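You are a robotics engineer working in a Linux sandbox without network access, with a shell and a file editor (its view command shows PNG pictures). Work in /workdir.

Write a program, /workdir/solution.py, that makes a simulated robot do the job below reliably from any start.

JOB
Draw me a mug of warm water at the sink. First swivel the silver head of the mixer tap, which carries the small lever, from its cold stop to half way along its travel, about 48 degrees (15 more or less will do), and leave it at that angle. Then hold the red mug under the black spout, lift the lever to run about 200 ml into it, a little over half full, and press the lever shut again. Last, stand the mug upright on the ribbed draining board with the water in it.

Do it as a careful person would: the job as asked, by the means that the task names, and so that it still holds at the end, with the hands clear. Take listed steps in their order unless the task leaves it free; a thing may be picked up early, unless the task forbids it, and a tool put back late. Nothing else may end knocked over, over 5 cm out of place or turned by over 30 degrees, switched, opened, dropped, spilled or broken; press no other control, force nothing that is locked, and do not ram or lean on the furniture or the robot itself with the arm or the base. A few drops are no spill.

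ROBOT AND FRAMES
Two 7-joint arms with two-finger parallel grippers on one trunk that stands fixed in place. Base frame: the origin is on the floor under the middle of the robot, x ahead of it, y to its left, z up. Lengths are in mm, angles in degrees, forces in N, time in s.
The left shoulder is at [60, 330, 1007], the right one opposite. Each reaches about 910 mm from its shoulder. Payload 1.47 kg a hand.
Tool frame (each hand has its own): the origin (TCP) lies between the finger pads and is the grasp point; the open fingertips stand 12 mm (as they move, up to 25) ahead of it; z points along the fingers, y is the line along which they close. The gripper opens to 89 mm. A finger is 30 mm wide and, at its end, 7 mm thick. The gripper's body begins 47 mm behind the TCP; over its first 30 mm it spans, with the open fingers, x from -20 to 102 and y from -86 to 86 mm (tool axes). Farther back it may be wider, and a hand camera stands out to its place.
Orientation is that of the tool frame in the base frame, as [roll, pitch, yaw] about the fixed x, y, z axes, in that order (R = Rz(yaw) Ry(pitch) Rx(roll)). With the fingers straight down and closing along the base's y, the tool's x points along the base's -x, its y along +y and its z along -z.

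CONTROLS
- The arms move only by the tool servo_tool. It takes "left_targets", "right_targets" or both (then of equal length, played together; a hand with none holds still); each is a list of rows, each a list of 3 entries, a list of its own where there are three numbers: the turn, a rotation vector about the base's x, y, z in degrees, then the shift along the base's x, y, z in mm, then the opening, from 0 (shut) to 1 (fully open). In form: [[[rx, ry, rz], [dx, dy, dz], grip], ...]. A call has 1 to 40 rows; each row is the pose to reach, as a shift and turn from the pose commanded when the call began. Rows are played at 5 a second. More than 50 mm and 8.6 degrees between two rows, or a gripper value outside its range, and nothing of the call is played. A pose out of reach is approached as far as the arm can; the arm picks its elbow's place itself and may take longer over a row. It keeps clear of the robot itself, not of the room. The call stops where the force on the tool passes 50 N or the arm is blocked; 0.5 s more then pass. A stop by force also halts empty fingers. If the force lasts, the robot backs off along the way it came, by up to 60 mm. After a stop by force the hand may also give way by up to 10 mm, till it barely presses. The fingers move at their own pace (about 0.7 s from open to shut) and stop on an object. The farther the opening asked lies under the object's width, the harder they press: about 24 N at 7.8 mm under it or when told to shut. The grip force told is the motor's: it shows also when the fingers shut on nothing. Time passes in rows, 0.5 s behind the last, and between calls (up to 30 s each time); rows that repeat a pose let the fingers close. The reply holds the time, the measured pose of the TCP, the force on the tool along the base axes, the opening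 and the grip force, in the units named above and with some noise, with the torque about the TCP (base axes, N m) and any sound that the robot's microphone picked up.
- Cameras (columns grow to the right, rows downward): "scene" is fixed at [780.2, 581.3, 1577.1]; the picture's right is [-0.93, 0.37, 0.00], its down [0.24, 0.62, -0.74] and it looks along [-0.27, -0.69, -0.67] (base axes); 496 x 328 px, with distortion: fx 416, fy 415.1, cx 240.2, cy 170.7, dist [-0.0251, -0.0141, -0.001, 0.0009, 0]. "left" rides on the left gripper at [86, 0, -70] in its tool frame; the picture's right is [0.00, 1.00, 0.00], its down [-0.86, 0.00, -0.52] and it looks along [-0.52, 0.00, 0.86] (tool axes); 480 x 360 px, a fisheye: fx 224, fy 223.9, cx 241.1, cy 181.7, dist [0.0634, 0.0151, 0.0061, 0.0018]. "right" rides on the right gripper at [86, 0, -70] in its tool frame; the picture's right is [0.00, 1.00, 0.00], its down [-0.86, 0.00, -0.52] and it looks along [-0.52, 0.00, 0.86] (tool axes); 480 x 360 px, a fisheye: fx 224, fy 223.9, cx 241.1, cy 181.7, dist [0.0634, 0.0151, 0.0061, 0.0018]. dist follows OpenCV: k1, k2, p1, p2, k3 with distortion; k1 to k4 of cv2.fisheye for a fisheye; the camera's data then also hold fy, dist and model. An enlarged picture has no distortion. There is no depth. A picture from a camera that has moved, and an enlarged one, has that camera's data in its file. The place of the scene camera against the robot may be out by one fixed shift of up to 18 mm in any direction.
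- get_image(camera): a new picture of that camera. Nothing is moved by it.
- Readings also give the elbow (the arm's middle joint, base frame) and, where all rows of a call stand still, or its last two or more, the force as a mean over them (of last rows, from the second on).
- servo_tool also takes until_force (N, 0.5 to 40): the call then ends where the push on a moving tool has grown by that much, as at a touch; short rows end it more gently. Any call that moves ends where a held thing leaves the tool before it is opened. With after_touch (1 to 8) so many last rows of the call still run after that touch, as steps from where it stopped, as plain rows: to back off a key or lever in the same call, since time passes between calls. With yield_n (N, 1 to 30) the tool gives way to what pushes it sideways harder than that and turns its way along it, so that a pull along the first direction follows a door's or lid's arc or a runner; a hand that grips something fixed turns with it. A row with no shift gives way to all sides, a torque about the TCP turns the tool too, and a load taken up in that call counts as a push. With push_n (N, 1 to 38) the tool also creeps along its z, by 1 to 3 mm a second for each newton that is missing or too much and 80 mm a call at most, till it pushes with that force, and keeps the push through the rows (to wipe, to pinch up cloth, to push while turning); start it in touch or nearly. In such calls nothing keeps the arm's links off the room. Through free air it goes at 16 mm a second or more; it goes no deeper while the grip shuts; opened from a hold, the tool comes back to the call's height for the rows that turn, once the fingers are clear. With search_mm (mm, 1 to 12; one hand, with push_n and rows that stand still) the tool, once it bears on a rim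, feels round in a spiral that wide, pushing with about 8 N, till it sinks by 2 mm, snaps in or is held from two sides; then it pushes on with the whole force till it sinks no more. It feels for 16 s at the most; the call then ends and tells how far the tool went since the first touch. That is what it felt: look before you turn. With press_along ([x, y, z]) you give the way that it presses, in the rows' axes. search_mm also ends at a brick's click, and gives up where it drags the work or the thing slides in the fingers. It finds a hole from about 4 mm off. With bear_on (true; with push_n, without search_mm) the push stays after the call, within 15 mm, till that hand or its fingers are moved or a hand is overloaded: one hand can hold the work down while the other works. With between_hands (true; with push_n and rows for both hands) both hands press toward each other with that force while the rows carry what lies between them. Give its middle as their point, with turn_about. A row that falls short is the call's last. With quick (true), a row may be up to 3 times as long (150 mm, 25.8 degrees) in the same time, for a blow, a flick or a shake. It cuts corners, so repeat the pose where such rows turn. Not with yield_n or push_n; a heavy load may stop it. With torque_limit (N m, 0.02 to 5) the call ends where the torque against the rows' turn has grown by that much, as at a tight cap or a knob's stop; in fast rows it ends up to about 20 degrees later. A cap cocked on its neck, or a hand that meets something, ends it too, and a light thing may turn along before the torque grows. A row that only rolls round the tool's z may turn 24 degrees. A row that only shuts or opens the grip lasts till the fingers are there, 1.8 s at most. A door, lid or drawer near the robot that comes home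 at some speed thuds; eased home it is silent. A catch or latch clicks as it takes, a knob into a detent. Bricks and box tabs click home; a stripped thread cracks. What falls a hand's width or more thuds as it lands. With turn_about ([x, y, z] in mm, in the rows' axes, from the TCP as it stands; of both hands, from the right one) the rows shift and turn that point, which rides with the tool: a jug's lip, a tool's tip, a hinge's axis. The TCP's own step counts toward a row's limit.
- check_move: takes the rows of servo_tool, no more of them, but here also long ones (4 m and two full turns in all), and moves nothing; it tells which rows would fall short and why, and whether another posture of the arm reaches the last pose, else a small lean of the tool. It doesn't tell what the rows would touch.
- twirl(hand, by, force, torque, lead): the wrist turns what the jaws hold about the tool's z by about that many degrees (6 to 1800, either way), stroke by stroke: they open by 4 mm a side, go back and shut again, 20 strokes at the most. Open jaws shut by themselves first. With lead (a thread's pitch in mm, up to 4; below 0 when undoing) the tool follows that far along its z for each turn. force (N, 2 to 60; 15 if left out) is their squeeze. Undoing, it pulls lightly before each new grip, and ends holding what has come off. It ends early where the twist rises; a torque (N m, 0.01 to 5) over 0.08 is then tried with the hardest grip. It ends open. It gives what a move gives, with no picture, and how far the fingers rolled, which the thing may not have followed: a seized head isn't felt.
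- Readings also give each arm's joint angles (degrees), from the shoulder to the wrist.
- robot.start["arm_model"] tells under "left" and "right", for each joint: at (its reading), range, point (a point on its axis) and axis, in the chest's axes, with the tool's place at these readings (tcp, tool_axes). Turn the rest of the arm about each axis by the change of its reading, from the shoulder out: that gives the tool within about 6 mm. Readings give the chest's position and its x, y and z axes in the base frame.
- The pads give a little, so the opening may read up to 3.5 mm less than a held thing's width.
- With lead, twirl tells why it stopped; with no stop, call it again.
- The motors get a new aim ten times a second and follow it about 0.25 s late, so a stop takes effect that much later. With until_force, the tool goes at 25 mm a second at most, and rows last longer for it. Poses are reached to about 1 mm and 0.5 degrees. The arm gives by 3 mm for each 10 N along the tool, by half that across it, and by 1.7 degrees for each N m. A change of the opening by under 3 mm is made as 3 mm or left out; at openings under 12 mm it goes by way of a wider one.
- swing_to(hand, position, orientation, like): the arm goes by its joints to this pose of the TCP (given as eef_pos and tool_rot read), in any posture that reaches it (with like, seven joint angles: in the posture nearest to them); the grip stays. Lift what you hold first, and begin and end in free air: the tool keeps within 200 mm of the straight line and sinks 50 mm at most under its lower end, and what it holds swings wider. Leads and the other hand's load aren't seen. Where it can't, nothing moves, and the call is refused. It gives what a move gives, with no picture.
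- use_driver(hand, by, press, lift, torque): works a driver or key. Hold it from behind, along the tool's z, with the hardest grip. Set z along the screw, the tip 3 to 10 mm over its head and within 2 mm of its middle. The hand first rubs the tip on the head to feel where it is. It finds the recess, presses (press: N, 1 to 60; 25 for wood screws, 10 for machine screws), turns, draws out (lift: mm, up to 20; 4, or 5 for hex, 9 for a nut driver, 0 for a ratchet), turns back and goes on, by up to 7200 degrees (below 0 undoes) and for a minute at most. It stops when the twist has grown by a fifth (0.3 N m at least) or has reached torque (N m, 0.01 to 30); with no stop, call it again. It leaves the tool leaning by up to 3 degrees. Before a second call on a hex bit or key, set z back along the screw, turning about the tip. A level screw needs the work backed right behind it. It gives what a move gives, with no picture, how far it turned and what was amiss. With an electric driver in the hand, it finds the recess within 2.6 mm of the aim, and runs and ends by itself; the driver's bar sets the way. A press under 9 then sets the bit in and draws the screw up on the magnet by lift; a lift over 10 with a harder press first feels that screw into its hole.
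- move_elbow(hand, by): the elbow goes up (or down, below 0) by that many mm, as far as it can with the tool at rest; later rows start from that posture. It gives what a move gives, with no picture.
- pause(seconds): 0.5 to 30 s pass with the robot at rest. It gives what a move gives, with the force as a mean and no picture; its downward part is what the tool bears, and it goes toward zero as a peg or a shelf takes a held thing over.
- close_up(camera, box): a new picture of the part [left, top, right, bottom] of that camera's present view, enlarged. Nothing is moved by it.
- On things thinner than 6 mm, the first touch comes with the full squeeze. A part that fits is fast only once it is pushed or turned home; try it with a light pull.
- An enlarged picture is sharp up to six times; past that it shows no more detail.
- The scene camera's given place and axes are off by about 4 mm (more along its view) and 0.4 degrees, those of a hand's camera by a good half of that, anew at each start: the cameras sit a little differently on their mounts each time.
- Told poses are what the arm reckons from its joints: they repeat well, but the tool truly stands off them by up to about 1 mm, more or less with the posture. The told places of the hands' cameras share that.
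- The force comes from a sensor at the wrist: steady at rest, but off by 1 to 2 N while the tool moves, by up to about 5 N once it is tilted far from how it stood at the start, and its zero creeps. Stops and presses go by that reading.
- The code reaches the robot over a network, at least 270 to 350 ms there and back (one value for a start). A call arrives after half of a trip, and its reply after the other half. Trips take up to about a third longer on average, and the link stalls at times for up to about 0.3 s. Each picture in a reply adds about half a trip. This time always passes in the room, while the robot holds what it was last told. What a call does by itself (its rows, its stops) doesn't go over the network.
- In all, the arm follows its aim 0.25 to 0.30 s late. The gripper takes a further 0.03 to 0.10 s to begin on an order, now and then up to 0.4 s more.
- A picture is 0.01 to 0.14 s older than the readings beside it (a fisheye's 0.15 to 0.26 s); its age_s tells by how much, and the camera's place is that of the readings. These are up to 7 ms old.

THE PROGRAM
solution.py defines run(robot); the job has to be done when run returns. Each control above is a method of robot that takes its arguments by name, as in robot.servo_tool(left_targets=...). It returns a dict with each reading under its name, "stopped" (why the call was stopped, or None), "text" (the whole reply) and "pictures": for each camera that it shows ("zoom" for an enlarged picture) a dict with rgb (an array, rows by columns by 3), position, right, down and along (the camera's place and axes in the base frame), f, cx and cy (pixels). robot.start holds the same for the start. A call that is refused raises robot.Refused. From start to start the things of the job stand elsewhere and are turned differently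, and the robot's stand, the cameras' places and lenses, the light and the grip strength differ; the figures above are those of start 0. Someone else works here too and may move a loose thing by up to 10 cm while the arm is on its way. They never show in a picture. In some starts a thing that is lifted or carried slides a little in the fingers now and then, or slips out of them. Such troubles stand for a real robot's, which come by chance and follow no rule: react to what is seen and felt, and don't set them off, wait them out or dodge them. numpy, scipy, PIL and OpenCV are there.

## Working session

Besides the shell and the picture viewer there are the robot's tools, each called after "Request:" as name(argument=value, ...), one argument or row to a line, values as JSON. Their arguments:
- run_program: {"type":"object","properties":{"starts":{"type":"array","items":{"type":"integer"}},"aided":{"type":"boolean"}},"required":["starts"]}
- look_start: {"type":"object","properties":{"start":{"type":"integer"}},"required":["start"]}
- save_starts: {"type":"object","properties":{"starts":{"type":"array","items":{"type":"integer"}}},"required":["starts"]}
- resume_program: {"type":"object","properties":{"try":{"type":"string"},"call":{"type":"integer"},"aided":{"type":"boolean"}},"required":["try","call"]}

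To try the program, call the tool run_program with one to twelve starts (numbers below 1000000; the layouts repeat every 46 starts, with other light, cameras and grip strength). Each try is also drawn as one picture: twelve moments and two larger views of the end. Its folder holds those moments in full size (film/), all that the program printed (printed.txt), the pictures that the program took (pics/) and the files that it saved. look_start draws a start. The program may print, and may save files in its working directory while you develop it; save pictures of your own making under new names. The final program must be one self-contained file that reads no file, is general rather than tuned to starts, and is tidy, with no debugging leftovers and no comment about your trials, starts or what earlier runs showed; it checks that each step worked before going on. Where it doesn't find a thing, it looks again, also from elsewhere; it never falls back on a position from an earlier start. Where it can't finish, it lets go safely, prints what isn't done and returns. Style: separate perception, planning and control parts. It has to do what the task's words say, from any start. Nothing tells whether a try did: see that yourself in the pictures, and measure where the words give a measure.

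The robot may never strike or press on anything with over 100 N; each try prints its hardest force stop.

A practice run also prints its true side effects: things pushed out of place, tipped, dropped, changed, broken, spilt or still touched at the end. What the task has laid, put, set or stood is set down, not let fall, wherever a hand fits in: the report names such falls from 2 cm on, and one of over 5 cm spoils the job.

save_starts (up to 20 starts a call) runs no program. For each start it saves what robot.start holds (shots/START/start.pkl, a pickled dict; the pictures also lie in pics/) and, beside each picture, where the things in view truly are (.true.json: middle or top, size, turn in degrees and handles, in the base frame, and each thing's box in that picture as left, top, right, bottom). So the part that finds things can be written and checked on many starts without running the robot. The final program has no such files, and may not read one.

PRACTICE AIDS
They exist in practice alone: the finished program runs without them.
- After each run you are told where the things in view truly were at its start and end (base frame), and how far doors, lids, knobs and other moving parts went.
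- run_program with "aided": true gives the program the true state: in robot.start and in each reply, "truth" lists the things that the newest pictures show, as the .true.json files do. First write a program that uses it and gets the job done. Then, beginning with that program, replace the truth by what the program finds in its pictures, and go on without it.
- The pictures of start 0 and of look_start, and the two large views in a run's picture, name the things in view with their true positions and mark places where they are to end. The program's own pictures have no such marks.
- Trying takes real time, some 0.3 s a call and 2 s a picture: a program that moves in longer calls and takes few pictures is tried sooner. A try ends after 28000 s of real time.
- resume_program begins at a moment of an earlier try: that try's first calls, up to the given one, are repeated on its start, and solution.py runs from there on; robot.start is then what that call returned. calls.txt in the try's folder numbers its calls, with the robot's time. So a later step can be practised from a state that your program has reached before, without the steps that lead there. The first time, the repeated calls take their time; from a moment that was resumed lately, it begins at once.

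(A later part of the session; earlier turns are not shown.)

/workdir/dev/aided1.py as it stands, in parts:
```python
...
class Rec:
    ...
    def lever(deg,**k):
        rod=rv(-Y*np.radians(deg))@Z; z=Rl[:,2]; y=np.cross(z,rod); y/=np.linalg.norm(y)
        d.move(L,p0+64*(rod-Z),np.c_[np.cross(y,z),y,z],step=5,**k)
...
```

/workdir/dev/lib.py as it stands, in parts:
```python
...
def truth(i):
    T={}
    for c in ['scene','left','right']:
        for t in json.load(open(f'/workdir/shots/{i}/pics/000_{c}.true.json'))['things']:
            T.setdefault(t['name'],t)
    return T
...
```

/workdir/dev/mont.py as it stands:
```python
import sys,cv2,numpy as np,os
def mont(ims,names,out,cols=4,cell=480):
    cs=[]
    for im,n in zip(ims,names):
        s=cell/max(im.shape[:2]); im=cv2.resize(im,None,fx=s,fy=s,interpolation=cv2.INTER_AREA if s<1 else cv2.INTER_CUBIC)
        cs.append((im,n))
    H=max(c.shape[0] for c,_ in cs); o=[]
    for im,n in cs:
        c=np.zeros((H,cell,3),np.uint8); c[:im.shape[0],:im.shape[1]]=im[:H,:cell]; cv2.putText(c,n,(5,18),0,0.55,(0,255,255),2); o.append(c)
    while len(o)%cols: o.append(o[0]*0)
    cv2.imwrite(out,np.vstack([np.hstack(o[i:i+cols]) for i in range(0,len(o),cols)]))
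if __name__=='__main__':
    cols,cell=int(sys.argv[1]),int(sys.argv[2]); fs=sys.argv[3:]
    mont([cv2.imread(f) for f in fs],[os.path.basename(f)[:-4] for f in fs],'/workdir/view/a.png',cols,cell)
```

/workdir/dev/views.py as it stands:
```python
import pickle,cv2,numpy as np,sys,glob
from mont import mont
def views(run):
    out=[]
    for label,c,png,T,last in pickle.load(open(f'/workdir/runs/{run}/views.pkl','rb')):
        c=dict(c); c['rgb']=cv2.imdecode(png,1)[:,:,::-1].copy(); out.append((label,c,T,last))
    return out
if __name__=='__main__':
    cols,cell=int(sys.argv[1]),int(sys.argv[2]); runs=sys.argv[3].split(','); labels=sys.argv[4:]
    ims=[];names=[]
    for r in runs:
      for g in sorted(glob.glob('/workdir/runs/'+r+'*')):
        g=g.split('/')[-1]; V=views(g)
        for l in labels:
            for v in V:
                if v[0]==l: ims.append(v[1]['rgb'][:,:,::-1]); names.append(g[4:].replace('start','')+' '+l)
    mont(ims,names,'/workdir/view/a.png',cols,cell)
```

View /workdir/view/a.png

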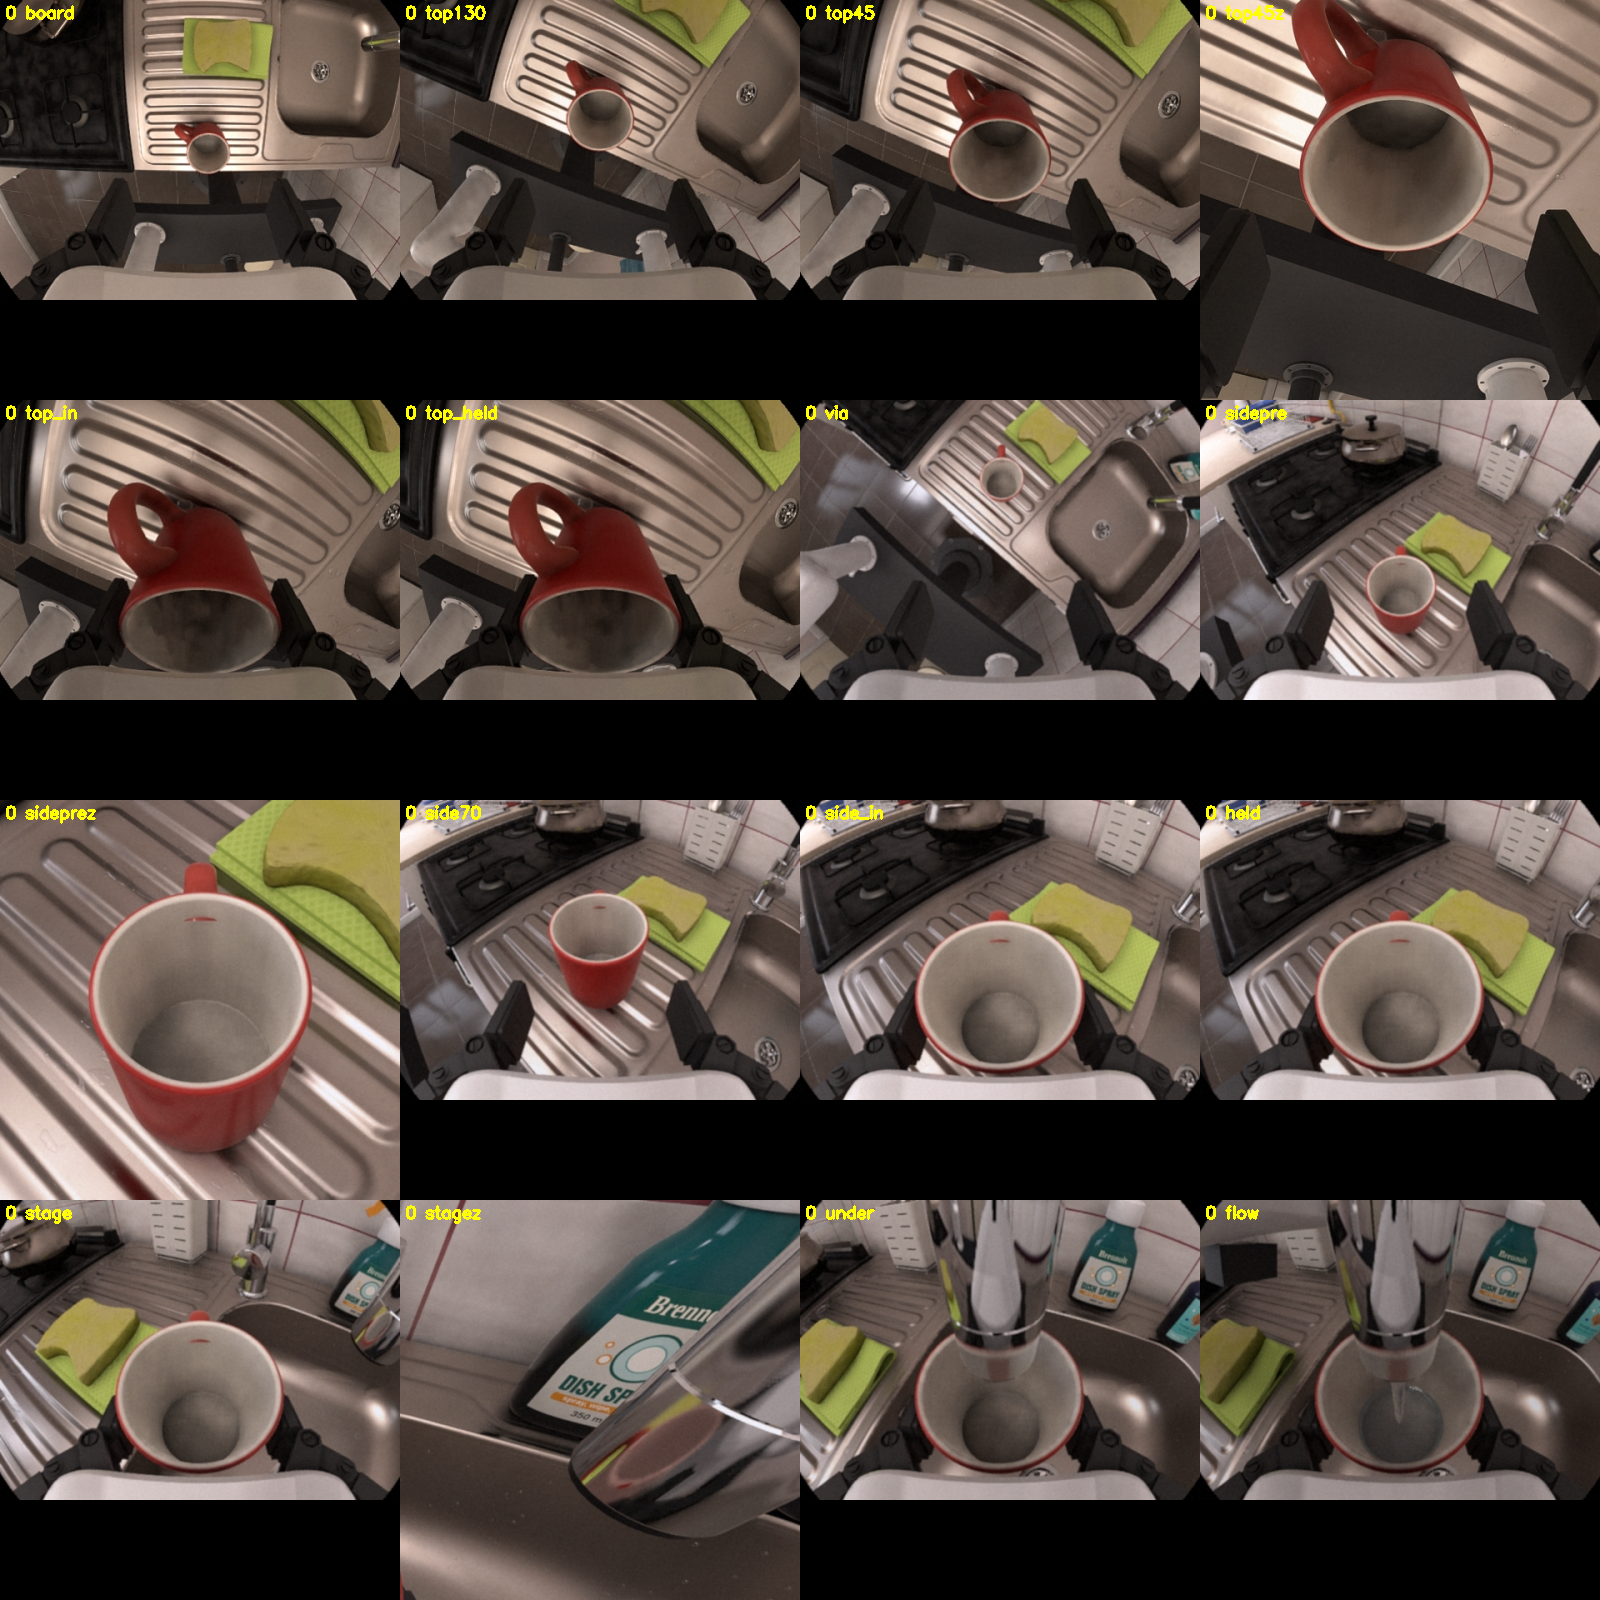

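```bash
cd /workdir/dev; python - <<'EOF'
from lib import *
import collections
c=collections.Counter()
for i in range(46):
    T=truth(i); K=np.array(T['tap heat knob']['pivot'])
    s=T.get('tap spout'); b=T.get('draining board')
    c[(T['tap heat knob']['now'],tuple(T['tap heat knob']['axis']),s and s['now'],s and tuple((np.array(s['handles'][0])-K).round(-0)),b and b['yaw'])]+=1
for k,v in c.items(): print(v,k)
from views import views
V=views('009_start0')
print(V[-1][2]['tap lever']); print(V[3][2]['tap lever'])
for l,c,T,last in V[:5]: print(l,{k:v for k,v in c.items() if k!='rgb'})
EOF
python views.py 3 520 009 view2_tap pre2_tap lprez lbackz high_noz view_noz high3z side70z endz
```

```text
42 (-0.0, (-1.0, 0.0, 0.0), 0.0, (np.float64(-158.0), np.float64(-101.0), np.float64(94.0)), -90.0)
4 (-0.0, (-1.0, 0.0, 0.0), None, None, -90.0)
{'name': 'tap lever', 'centre': [849.0, -62.0, 982.0], 'handles': [[849.0, -62.0, 990.0]], 'moves': 'turns', 'axis': [0.0, -1.0, -0.02], 'pivot': [849.0, -61.0, 926.0], 'now': 0.3, 'shut_open': [0.0, 30.0]}
{'name': 'tap lever', 'centre': [849.0, -104.0, 961.0], 'handles': [[849.0, -110.0, 967.0]], 'moves': 'turns', 'axis': [0.0, -0.64, -0.77], 'pivot': [849.0, -61.0, 926.0], 'now': 0.0, 'shut_open': [0.0, 30.0]}
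s1 {'position': array([ 544.4,  309.9, 1360.1]), 'right': array([-0.5014, -0.8652, -0.0017]), 'down': array([-0.7559,  0.4389, -0.4858]), 'along': array([ 0.4211, -0.2423, -0.8741]), 'f': 224.0, 'cx': 241.1, 'cy': 181.7, 'fy': 223.9, 'dist': array([0.0634, 0.0151, 0.0061, 0.0018]), 'model': 'fisheye', 'age_s': 0.195}
s2 {'position': array([ 463.5,  100.7, 1334.8]), 'right': array([-0.0015, -1.    , -0.0042]), 'down': array([-0.7779,  0.0038, -0.6284]), 'along': array([ 0.6284,  0.0023, -0.7779]), 'f': 224.0, 'cx': 241.1, 'cy': 181.7, 'fy': 223.9, 'dist': array([0.0634, 0.0151, 0.0061, 0.0018]), 'model': 'fisheye', 'age_s': 0.197}
high {'position': array([ 621.2,   70.3, 1235. ]), 'right': array([ 0.0055, -1.    ,  0.0038]), 'down': array([-0.8488, -0.0067, -0.5288]), 'along': array([ 5.288e-01, -2.000e-04, -8.488e-01]), 'f': 224.0, 'cx': 241.1, 'cy': 181.7, 'fy': 223.9, 'dist': array([0.0634, 0.0151, 0.0061, 0.0018]), 'model': 'fisheye', 'age_s': 0.174}
high_tap {'position': array([ 621.2,   70.5, 1234.7]), 'right': array([ 0.0053, -1.    ,  0.0039]), 'down': array([-0.8487, -0.0066, -0.529 ]), 'along': array([ 5.290e-01, -4.000e-04, -8.487e-01]), 'f': 1018.6, 'cx': -146.0, 'cy': 429.0, 'age_s': 0.17}
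high_noz {'position': array([ 621.2,   70.5, 1234.7]), 'right': array([ 0.0052, -1.    ,  0.0039]), 'down': array([-0.8487, -0.0066, -0.529 ]), 'along': array([ 5.290e-01, -5.000e-04, -8.487e-01]), 'f': 616.6, 'cx': -426.3, 'cy': 79.8, 'age_s': 0.196}
```

View /workdir/view/a.png

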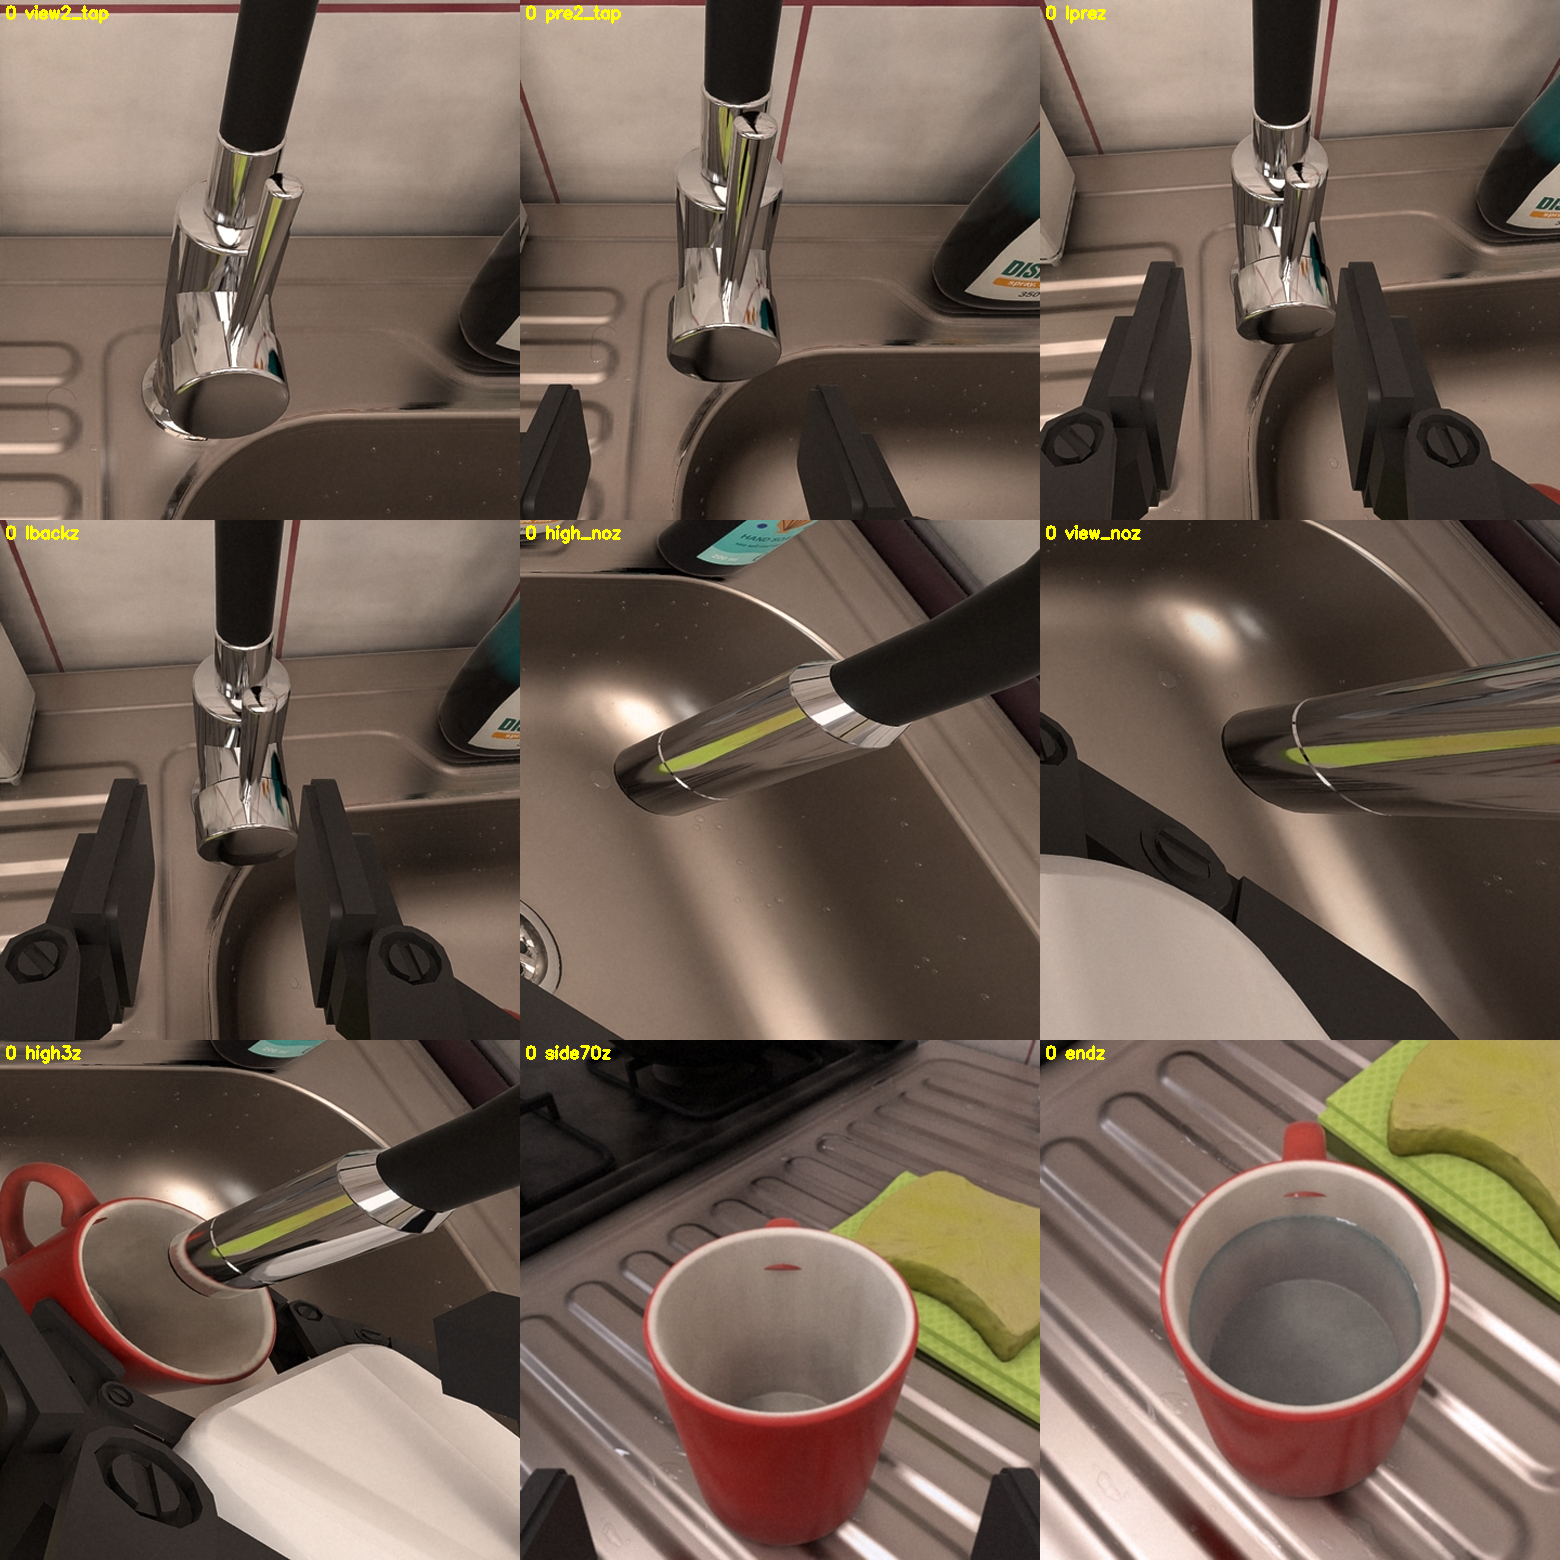

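```bash
mkdir -p /workdir/dev/src; cd /workdir/dev; cat > src/a_head.py <<'EOF'
"""Draws a mug of warm water at the sink.

The left hand swivels the head of the tap and works its lever. The right hand holds the mug
under the spout and weighs the water as it runs in. Lengths are in mm, angles in degrees,
forces in N, all in the robot's base frame.
"""
from dataclasses import dataclass, replace

import cv2
import numpy as np
from scipy.ndimage import map_coordinates
from scipy.optimize import least_squares
from scipy.spatial.transform import Rotation


# ======================================================================================
# Geometry
# ======================================================================================

UP = np.array([0.0, 0.0, 1.0])


def wrap(angle):
    return (angle + 180.0) % 360.0 - 180.0


def unit(vectors):
    return vectors / np.linalg.norm(vectors, axis=-1, keepdims=True)


def heading(azimuth):
    """Level unit vector(s) at this azimuth."""
    angle = np.radians(azimuth)
    return np.stack([np.cos(angle), np.sin(angle), np.zeros_like(angle)], axis=-1)


def azimuth_of(vector):
    return float(np.degrees(np.arctan2(vector[1], vector[0])))


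def turn(axis, angle):
    return Rotation.from_rotvec(np.asarray(axis, float) * angle, degrees=True).as_matrix()


def turn_between(first, second):
    """The rotation vector, in degrees, that takes one orientation to the other."""
    return Rotation.from_matrix(second @ first.T).as_rotvec(degrees=True)


def tool_axes(azimuth, dip):
    """Fingers pointing to this azimuth and this far below level, hand camera uppermost."""
    along = heading(azimuth) * np.cos(np.radians(dip)) - UP * np.sin(np.radians(dip))
    closing = heading(azimuth - 90.0)
    return np.column_stack([np.cross(closing, along), closing, along])


def grid(*axes):
    return np.stack(np.meshgrid(*axes, indexing="ij"), axis=-1)
EOF
cat > src/b_things.py <<'EOF'


# ======================================================================================
# The things of the job: their shapes are known, their places are measured
# ======================================================================================

@dataclass(frozen=True)
class Tap:
    """The mixer tap, and with it the sink unit that it is built into."""
    column: np.ndarray      # the point of the upright column's axis that is level with the head
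    yaw: float              # azimuth from the front of the sink to its back
    spout_azimuth: float    # azimuth from the column to the nozzle

    SPOUT_AT_REST = -152.8  # from the yaw
    TUBE_RADIUS = 10.5
    ARCH_RADIUS = 108.5
    ARCH_CENTRE = 187.0     # heights are counted from the head's axis
    TUBE_FOOT = 67.0
    TUBE_END = 131.0
    OUTLET = 54.0
    WORKTOP = -66.0
    HEAD_WIDTH = 42.0
    LEVER_RADIUS = 4.0
    LEVER_LENGTH = 82.0
    LEVER_UPRIGHT_AT = 50.0  # the head's angle from its cold stop at which the lever is upright

    def at(self, back, left, up):
        """Base-frame point(s) from offsets to the root of the head, along the sink's axes."""
        offset = np.stack(np.broadcast_arrays(back - 35.0, left + 2.0, up), axis=-1)
        return self.column + offset @ turn(UP, self.yaw).T

    @property
    def head_axis(self):
        """Turning about this axis takes the head from cold to hot."""
        return -heading(self.yaw)

    @property
    def head(self):
        return self.at(-13.0, 0.0, 0.0)

    @property
    def lever_pivot(self):
        return self.at(-9.0, 0.0, 0.0)

    @property
    def outlet(self):
        return self.column + 2 * self.ARCH_RADIUS * heading(self.spout_azimuth) + self.OUTLET * UP

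    @property
    def worktop(self):
        return self.column[2] + self.WORKTOP

    def lever_direction(self, head_angle, lift=0.0):
        shut = turn(self.head_axis, head_angle - self.LEVER_UPRIGHT_AT) @ UP
        return shut * np.cos(np.radians(lift)) + self.head_axis * np.sin(np.radians(lift))

    def tube(self):
        """Points along the middle of the black tube, from its foot to the nozzle."""
        bend = np.linspace(0.0, np.pi, 34)
        rise = np.linspace(self.TUBE_FOOT + 8, self.ARCH_CENTRE - 8, 14)
        drop = np.linspace(self.ARCH_CENTRE - 8, self.TUBE_END + 12, 5)
        out = self.ARCH_RADIUS * np.r_[0 * rise, 1 - np.cos(bend), 0 * drop + 2]
        height = np.r_[rise, self.ARCH_CENTRE + self.ARCH_RADIUS * np.sin(bend), drop]
        return self.column + np.outer(out, heading(self.spout_azimuth)) + np.outer(height, UP)


@dataclass(frozen=True)
class Mug:
    rim: np.ndarray         # the middle of the opening
    axis: np.ndarray        # from the foot to the rim
    handle: float = 0.0     # azimuth of the handle

    RADIUS = 39.0
    HEIGHT = 95.0
    LINING_RADIUS = 36.8    # where the white lining meets the red glaze on the rim
    HANDLE_REACH = 77.0

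    @property
    def lean(self):
        return float(np.degrees(np.arccos(np.clip(self.axis[2], -1.0, 1.0))))

    def spokes(self, count):
        """Unit vectors from the axis outward, all round."""
        first = unit(np.cross(self.axis, UP if self.lean > 45.0 else heading(90.0)))
        angle = np.linspace(0.0, 2 * np.pi, count, endpoint=False)
        return np.outer(np.cos(angle), first) + np.outer(np.sin(angle), np.cross(self.axis, first))
EOF
cat > src/c_percept.py <<'EOF'


# ======================================================================================
# Perception
# ======================================================================================

class View:
    """A picture from a hand camera, whole (fisheye) or enlarged (pinhole)."""

    def __init__(self, picture):
        self.position = np.array(picture["position"], float)
        self.axes = np.array([picture[name] for name in ("right", "down", "along")], float)
        self.focal = np.array([picture["f"], picture.get("fy", picture["f"])], float)
        self.centre = np.array([picture["cx"], picture["cy"]], float)
        self.fisheye = picture["dist"] if picture.get("model") == "fisheye" else None
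        rgb = cv2.GaussianBlur(np.asarray(picture["rgb"], np.float32), (0, 0), 0.8)
        red, green, blue = np.moveaxis(rgb, -1, 0)
        self.size = np.array(red.shape[::-1])
        self.shade = np.log(rgb.mean(axis=2) + 20.0)
        self.redness = (red - np.maximum(green, blue)) / (red + 25.0)
        self.greenness = (green - np.maximum(0.93 * red, blue)) / (green + 25.0)

    def project(self, points):
        x, y, z = np.moveaxis((points - self.position) @ self.axes.T, -1, 0)
        off_axis = np.hypot(x, y) + 1e-9
        angle = np.minimum(np.arctan2(off_axis, z), 1.5)
        if self.fisheye is None:
            radius = np.tan(angle)
        else:
            radius = angle * np.polyval([*self.fisheye[::-1], 1.0], angle ** 2)
        return np.stack([x, y], axis=-1) * (radius / off_axis)[..., None] * self.focal + self.centre

    def sample(self, image, points):
        """What the image shows at these points in the room; NaN outside the picture."""
        column, row = np.moveaxis(self.project(points), -1, 0)
        return map_coordinates(image, [row, column], order=1, cval=np.nan)

    def across(self, points, tangents):
        """Unit vectors square to both the tangents and the lines of sight."""
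        return unit(np.cross(tangents, points - self.position))


def fit_edges(views, outline, guess, channel, least_step, reaches):
    """Adjusts a model's parameters till its outline lies on edges in the pictures.

    outline(parameters, view) gives points on the edges, and the directions in which the
    channel rises across them. Returns the parameters and the share of the visible outline
    that has found its edge.
    """
    parameters = np.array(guess, float)
    for reach in reaches:
        offsets = np.linspace(-reach, reach, 41)
        matches, visible = [], 0
        for view in views:
            points, rising = outline(parameters, view)
            probes = points[:, None] + offsets[:, None] * rising[:, None]
            image = getattr(view, channel)
            steps = (view.sample(image, probes + 0.6 * rising[:, None])
                     - view.sample(image, probes - 0.6 * rising[:, None]))
            inside = ~np.isnan(steps).any(axis=1)
            steps = np.nan_to_num(steps)
            found = inside & (steps.max(axis=1) > least_step)
            edges = probes[np.arange(len(points)), steps.argmax(axis=1)]
            sight = unit(edges - view.position)
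            normals = unit(rising - sight * np.sum(rising * sight, axis=1, keepdims=True))
            matches.append((view, found, normals[found]))
            visible += inside.sum()

        def misses(trial):
            """How far each point lies off its edge, in mm at a distance of 200 mm."""
            return np.concatenate([
                200.0 * np.sum(unit(outline(trial, view)[0][found] - view.position) * normals, axis=1)
                for view, found, normals in matches])

        if sum(found.sum() for _, found, _ in matches) < 5 * len(parameters):
            return parameters, 0.0
        parameters = least_squares(misses, parameters, loss="cauchy", f_scale=max(0.5, reach / 5)).x
    return parameters, float(np.sum(np.abs(misses(parameters)) < 1.2) / visible)


def spout_outline(tap, view):
    """Both flanks of the black tube, and its two ends, where it enters the chrome."""
    middle = tap.tube()
    side = view.across(middle, np.gradient(middle, axis=0))
    points = [middle + tap.TUBE_RADIUS * side, middle - tap.TUBE_RADIUS * side]
    rising = [side, -side]
    for end in (tap.column + tap.TUBE_FOOT * UP, tap.outlet + (tap.TUBE_END - tap.OUTLET) * UP):
        spokes = heading(azimuth_of(view.position - end) + np.linspace(-50.0, 50.0, 11))
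        points.append(end + tap.TUBE_RADIUS * spokes)
        rising.append(np.tile(-UP, (len(spokes), 1)))
    return np.vstack(points), np.vstack(rising)


def refine_tap(views, tap, reaches):
    def shifted(parameters):
        return replace(tap, column=parameters[:3], spout_azimuth=parameters[3])

    parameters, support = fit_edges(views, lambda trial, view: spout_outline(shifted(trial), view),
                                    [*tap.column, tap.spout_azimuth], "shade", 0.08, reaches)
    return shifted(parameters) if support > 0.5 else None


def search_tap(views):
    """Finds the black arch of the spout, anywhere in front of the robot, or gives None."""
    disc = cv2.getStructuringElement(cv2.MORPH_ELLIPSE, (33, 33))
    dark_lines = [cv2.GaussianBlur(np.minimum(cv2.morphologyEx(view.shade, cv2.MORPH_BLACKHAT, disc), 0.7),
                                   (0, 0), 2.0) for view in views]
    columns = grid(np.arange(600, 1050, 12.0), np.arange(-300, 250, 12.0), np.arange(850, 1010, 14.0))
    columns = columns.reshape(-1, 3)
    best_score, best = -1.0, None
    for swivel in (-12.0, -6.0, 0.0, 6.0, 12.0):
        tap = Tap(np.zeros(3), 0.0, Tap.SPOUT_AT_REST + swivel)
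        points = columns[:, None] + tap.tube()[::4]
        scores = sum(np.nan_to_num(view.sample(image, points)).mean(axis=1)
                     for view, image in zip(views, dark_lines))
        if scores.max() > best_score:
            best_score, best = scores.max(), replace(tap, column=columns[scores.argmax()])
    return refine_tap(views, best, (14.0, 8.0, 5.0, 3.0))
EOF
cat > tp.py <<'EOF'
import importlib.util,sys,glob,time
src=''.join(open(f).read() for f in sorted(glob.glob('/workdir/dev/src/*.py')))
open('/workdir/dev/sol_build.py','w').write(src)
from sol_build import *
import sol_build as S
from views import views
from mont import mont
np.set_printoptions(suppress=True,linewidth=200,precision=2)
def draw(c,pts,col=(0,255,0),s=2):
    im=cv2.resize(c['rgb'][:,:,::-1],None,fx=s,fy=s,interpolation=cv2.INTER_CUBIC)
    for u,v in View(c).project(pts): cv2.circle(im,(int((u+.5)*s),int((v+.5)*s)),1,col,-1)
    return im
EOF
python - <<'EOF'
from tp import *
V={l:c for l,c,T,_ in views('009_start0')}
vs=[View(V[k]) for k in('s1','s2')]
t=time.time(); tap=search_tap(vs); print(tap,time.time()-t)
tap=Tap(np.array([893.,-63,926]),0,-152.8)
names=['s1','s2','high','high_tap','high_noz','pre_tap']
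mont([draw(V[k],spout_outline(tap,View(V[k]))[0]) for k in names],names,'/workdir/view/a.png',2,900)
EOF
```

```text
Tap(column=array([898.18, -62.96, 901.14]), yaw=0.0, spout_azimuth=np.float64(-153.3414309349455)) 0.3243565559387207
```

View /workdir/view/a.png

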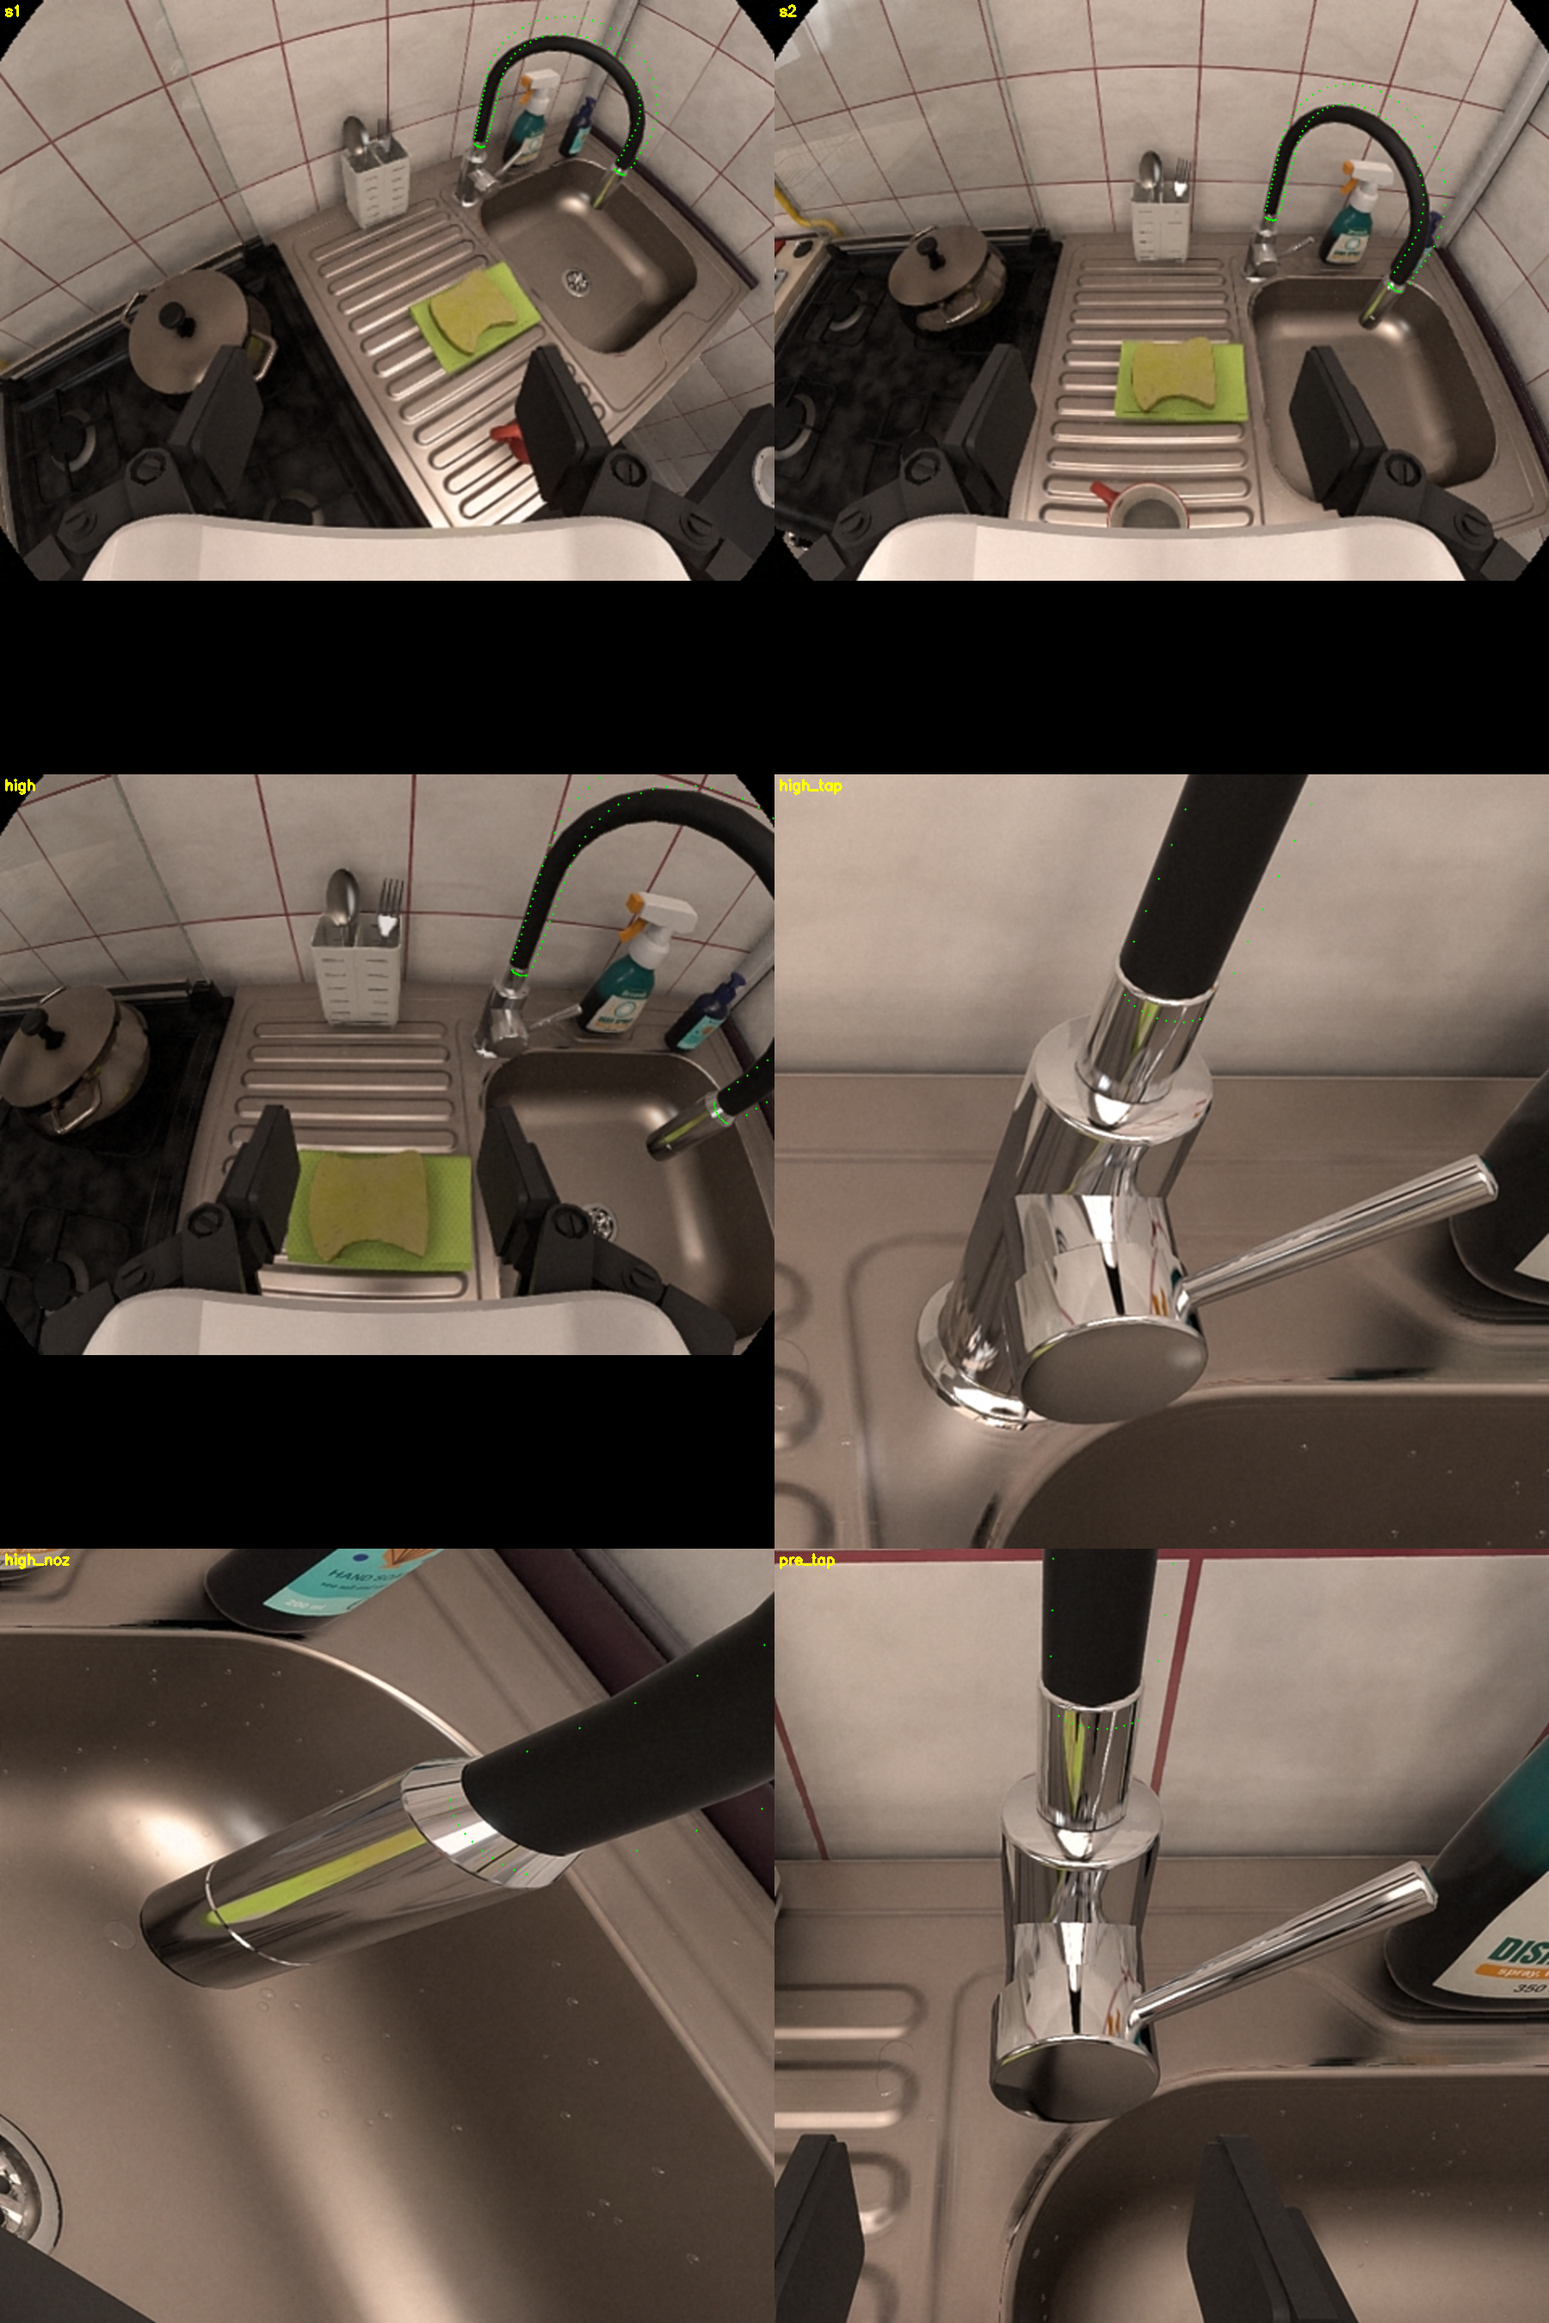

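```bash
cd /workdir/dev; cat > calib1.py <<'EOF'
from tp import *
V={l:c for l,c,T,_ in views('009_start0')}
names=['s1','s2','high','high_tap','high_noz','view','view_tap','pre_tap','via','board']
vs=[View(V[k]) for k in names[:8]]
def mk(p):
    Tap.ARCH_CENTRE,Tap.ARCH_RADIUS,Tap.TUBE_RADIUS,Tap.TUBE_FOOT,Tap.TUBE_END=p[3:8]
    return Tap(np.array([p[0],p[1],926]),0,p[2])
p,s=fit_edges(vs,lambda p,v:spout_outline(mk(p),v),[893,-62,-153,165,108.5,10.5,70,134],'shade',0.08,(10,6,4,3,2,2))
print(p,s); tap=mk(p); print(tap.outlet-[858,-61,926])
def face(p,v):
    a=np.radians(np.linspace(-70,70,21)); sp=np.c_[0*a,np.sin(a),np.cos(a)]
    return p[:3]+20.0*sp,sp
zs=[View(V[k]) for k in('high_tap','view_tap','pre_tap')]
f,s=fit_edges(zs,face,[836,-60,926],'shade',0.08,(3,2,1.5)); print('face',f,s)
ims=[]
for k in ['s1','s2','high','high_tap','high_noz','pre_tap']:
    a=np.radians(np.arange(0,360,10)); ring=f+20.5*np.c_[0*a,np.sin(a),np.cos(a)]; noz=tap.outlet+12.5*np.c_[np.sin(a),np.cos(a),0*a]
    lev=f+[13,0,0]+np.outer(np.linspace(22,82,13),tap.lever_direction(0))
    ims.append(draw(V[k],np.vstack([spout_outline(tap,View(V[k]))[0],ring,noz,lev])))
mont(ims,names,'/workdir/view/a.png',3,650)
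EOF
python calib1.py
```

```text
[ 894.62  -60.47 -152.76  162.28  108.23    9.2    70.6   137.17] 0.934560327198364
[-155.83  -98.55   54.  ]
face [837.63 -60.1  928.8 ] 0.9523809523809523
```

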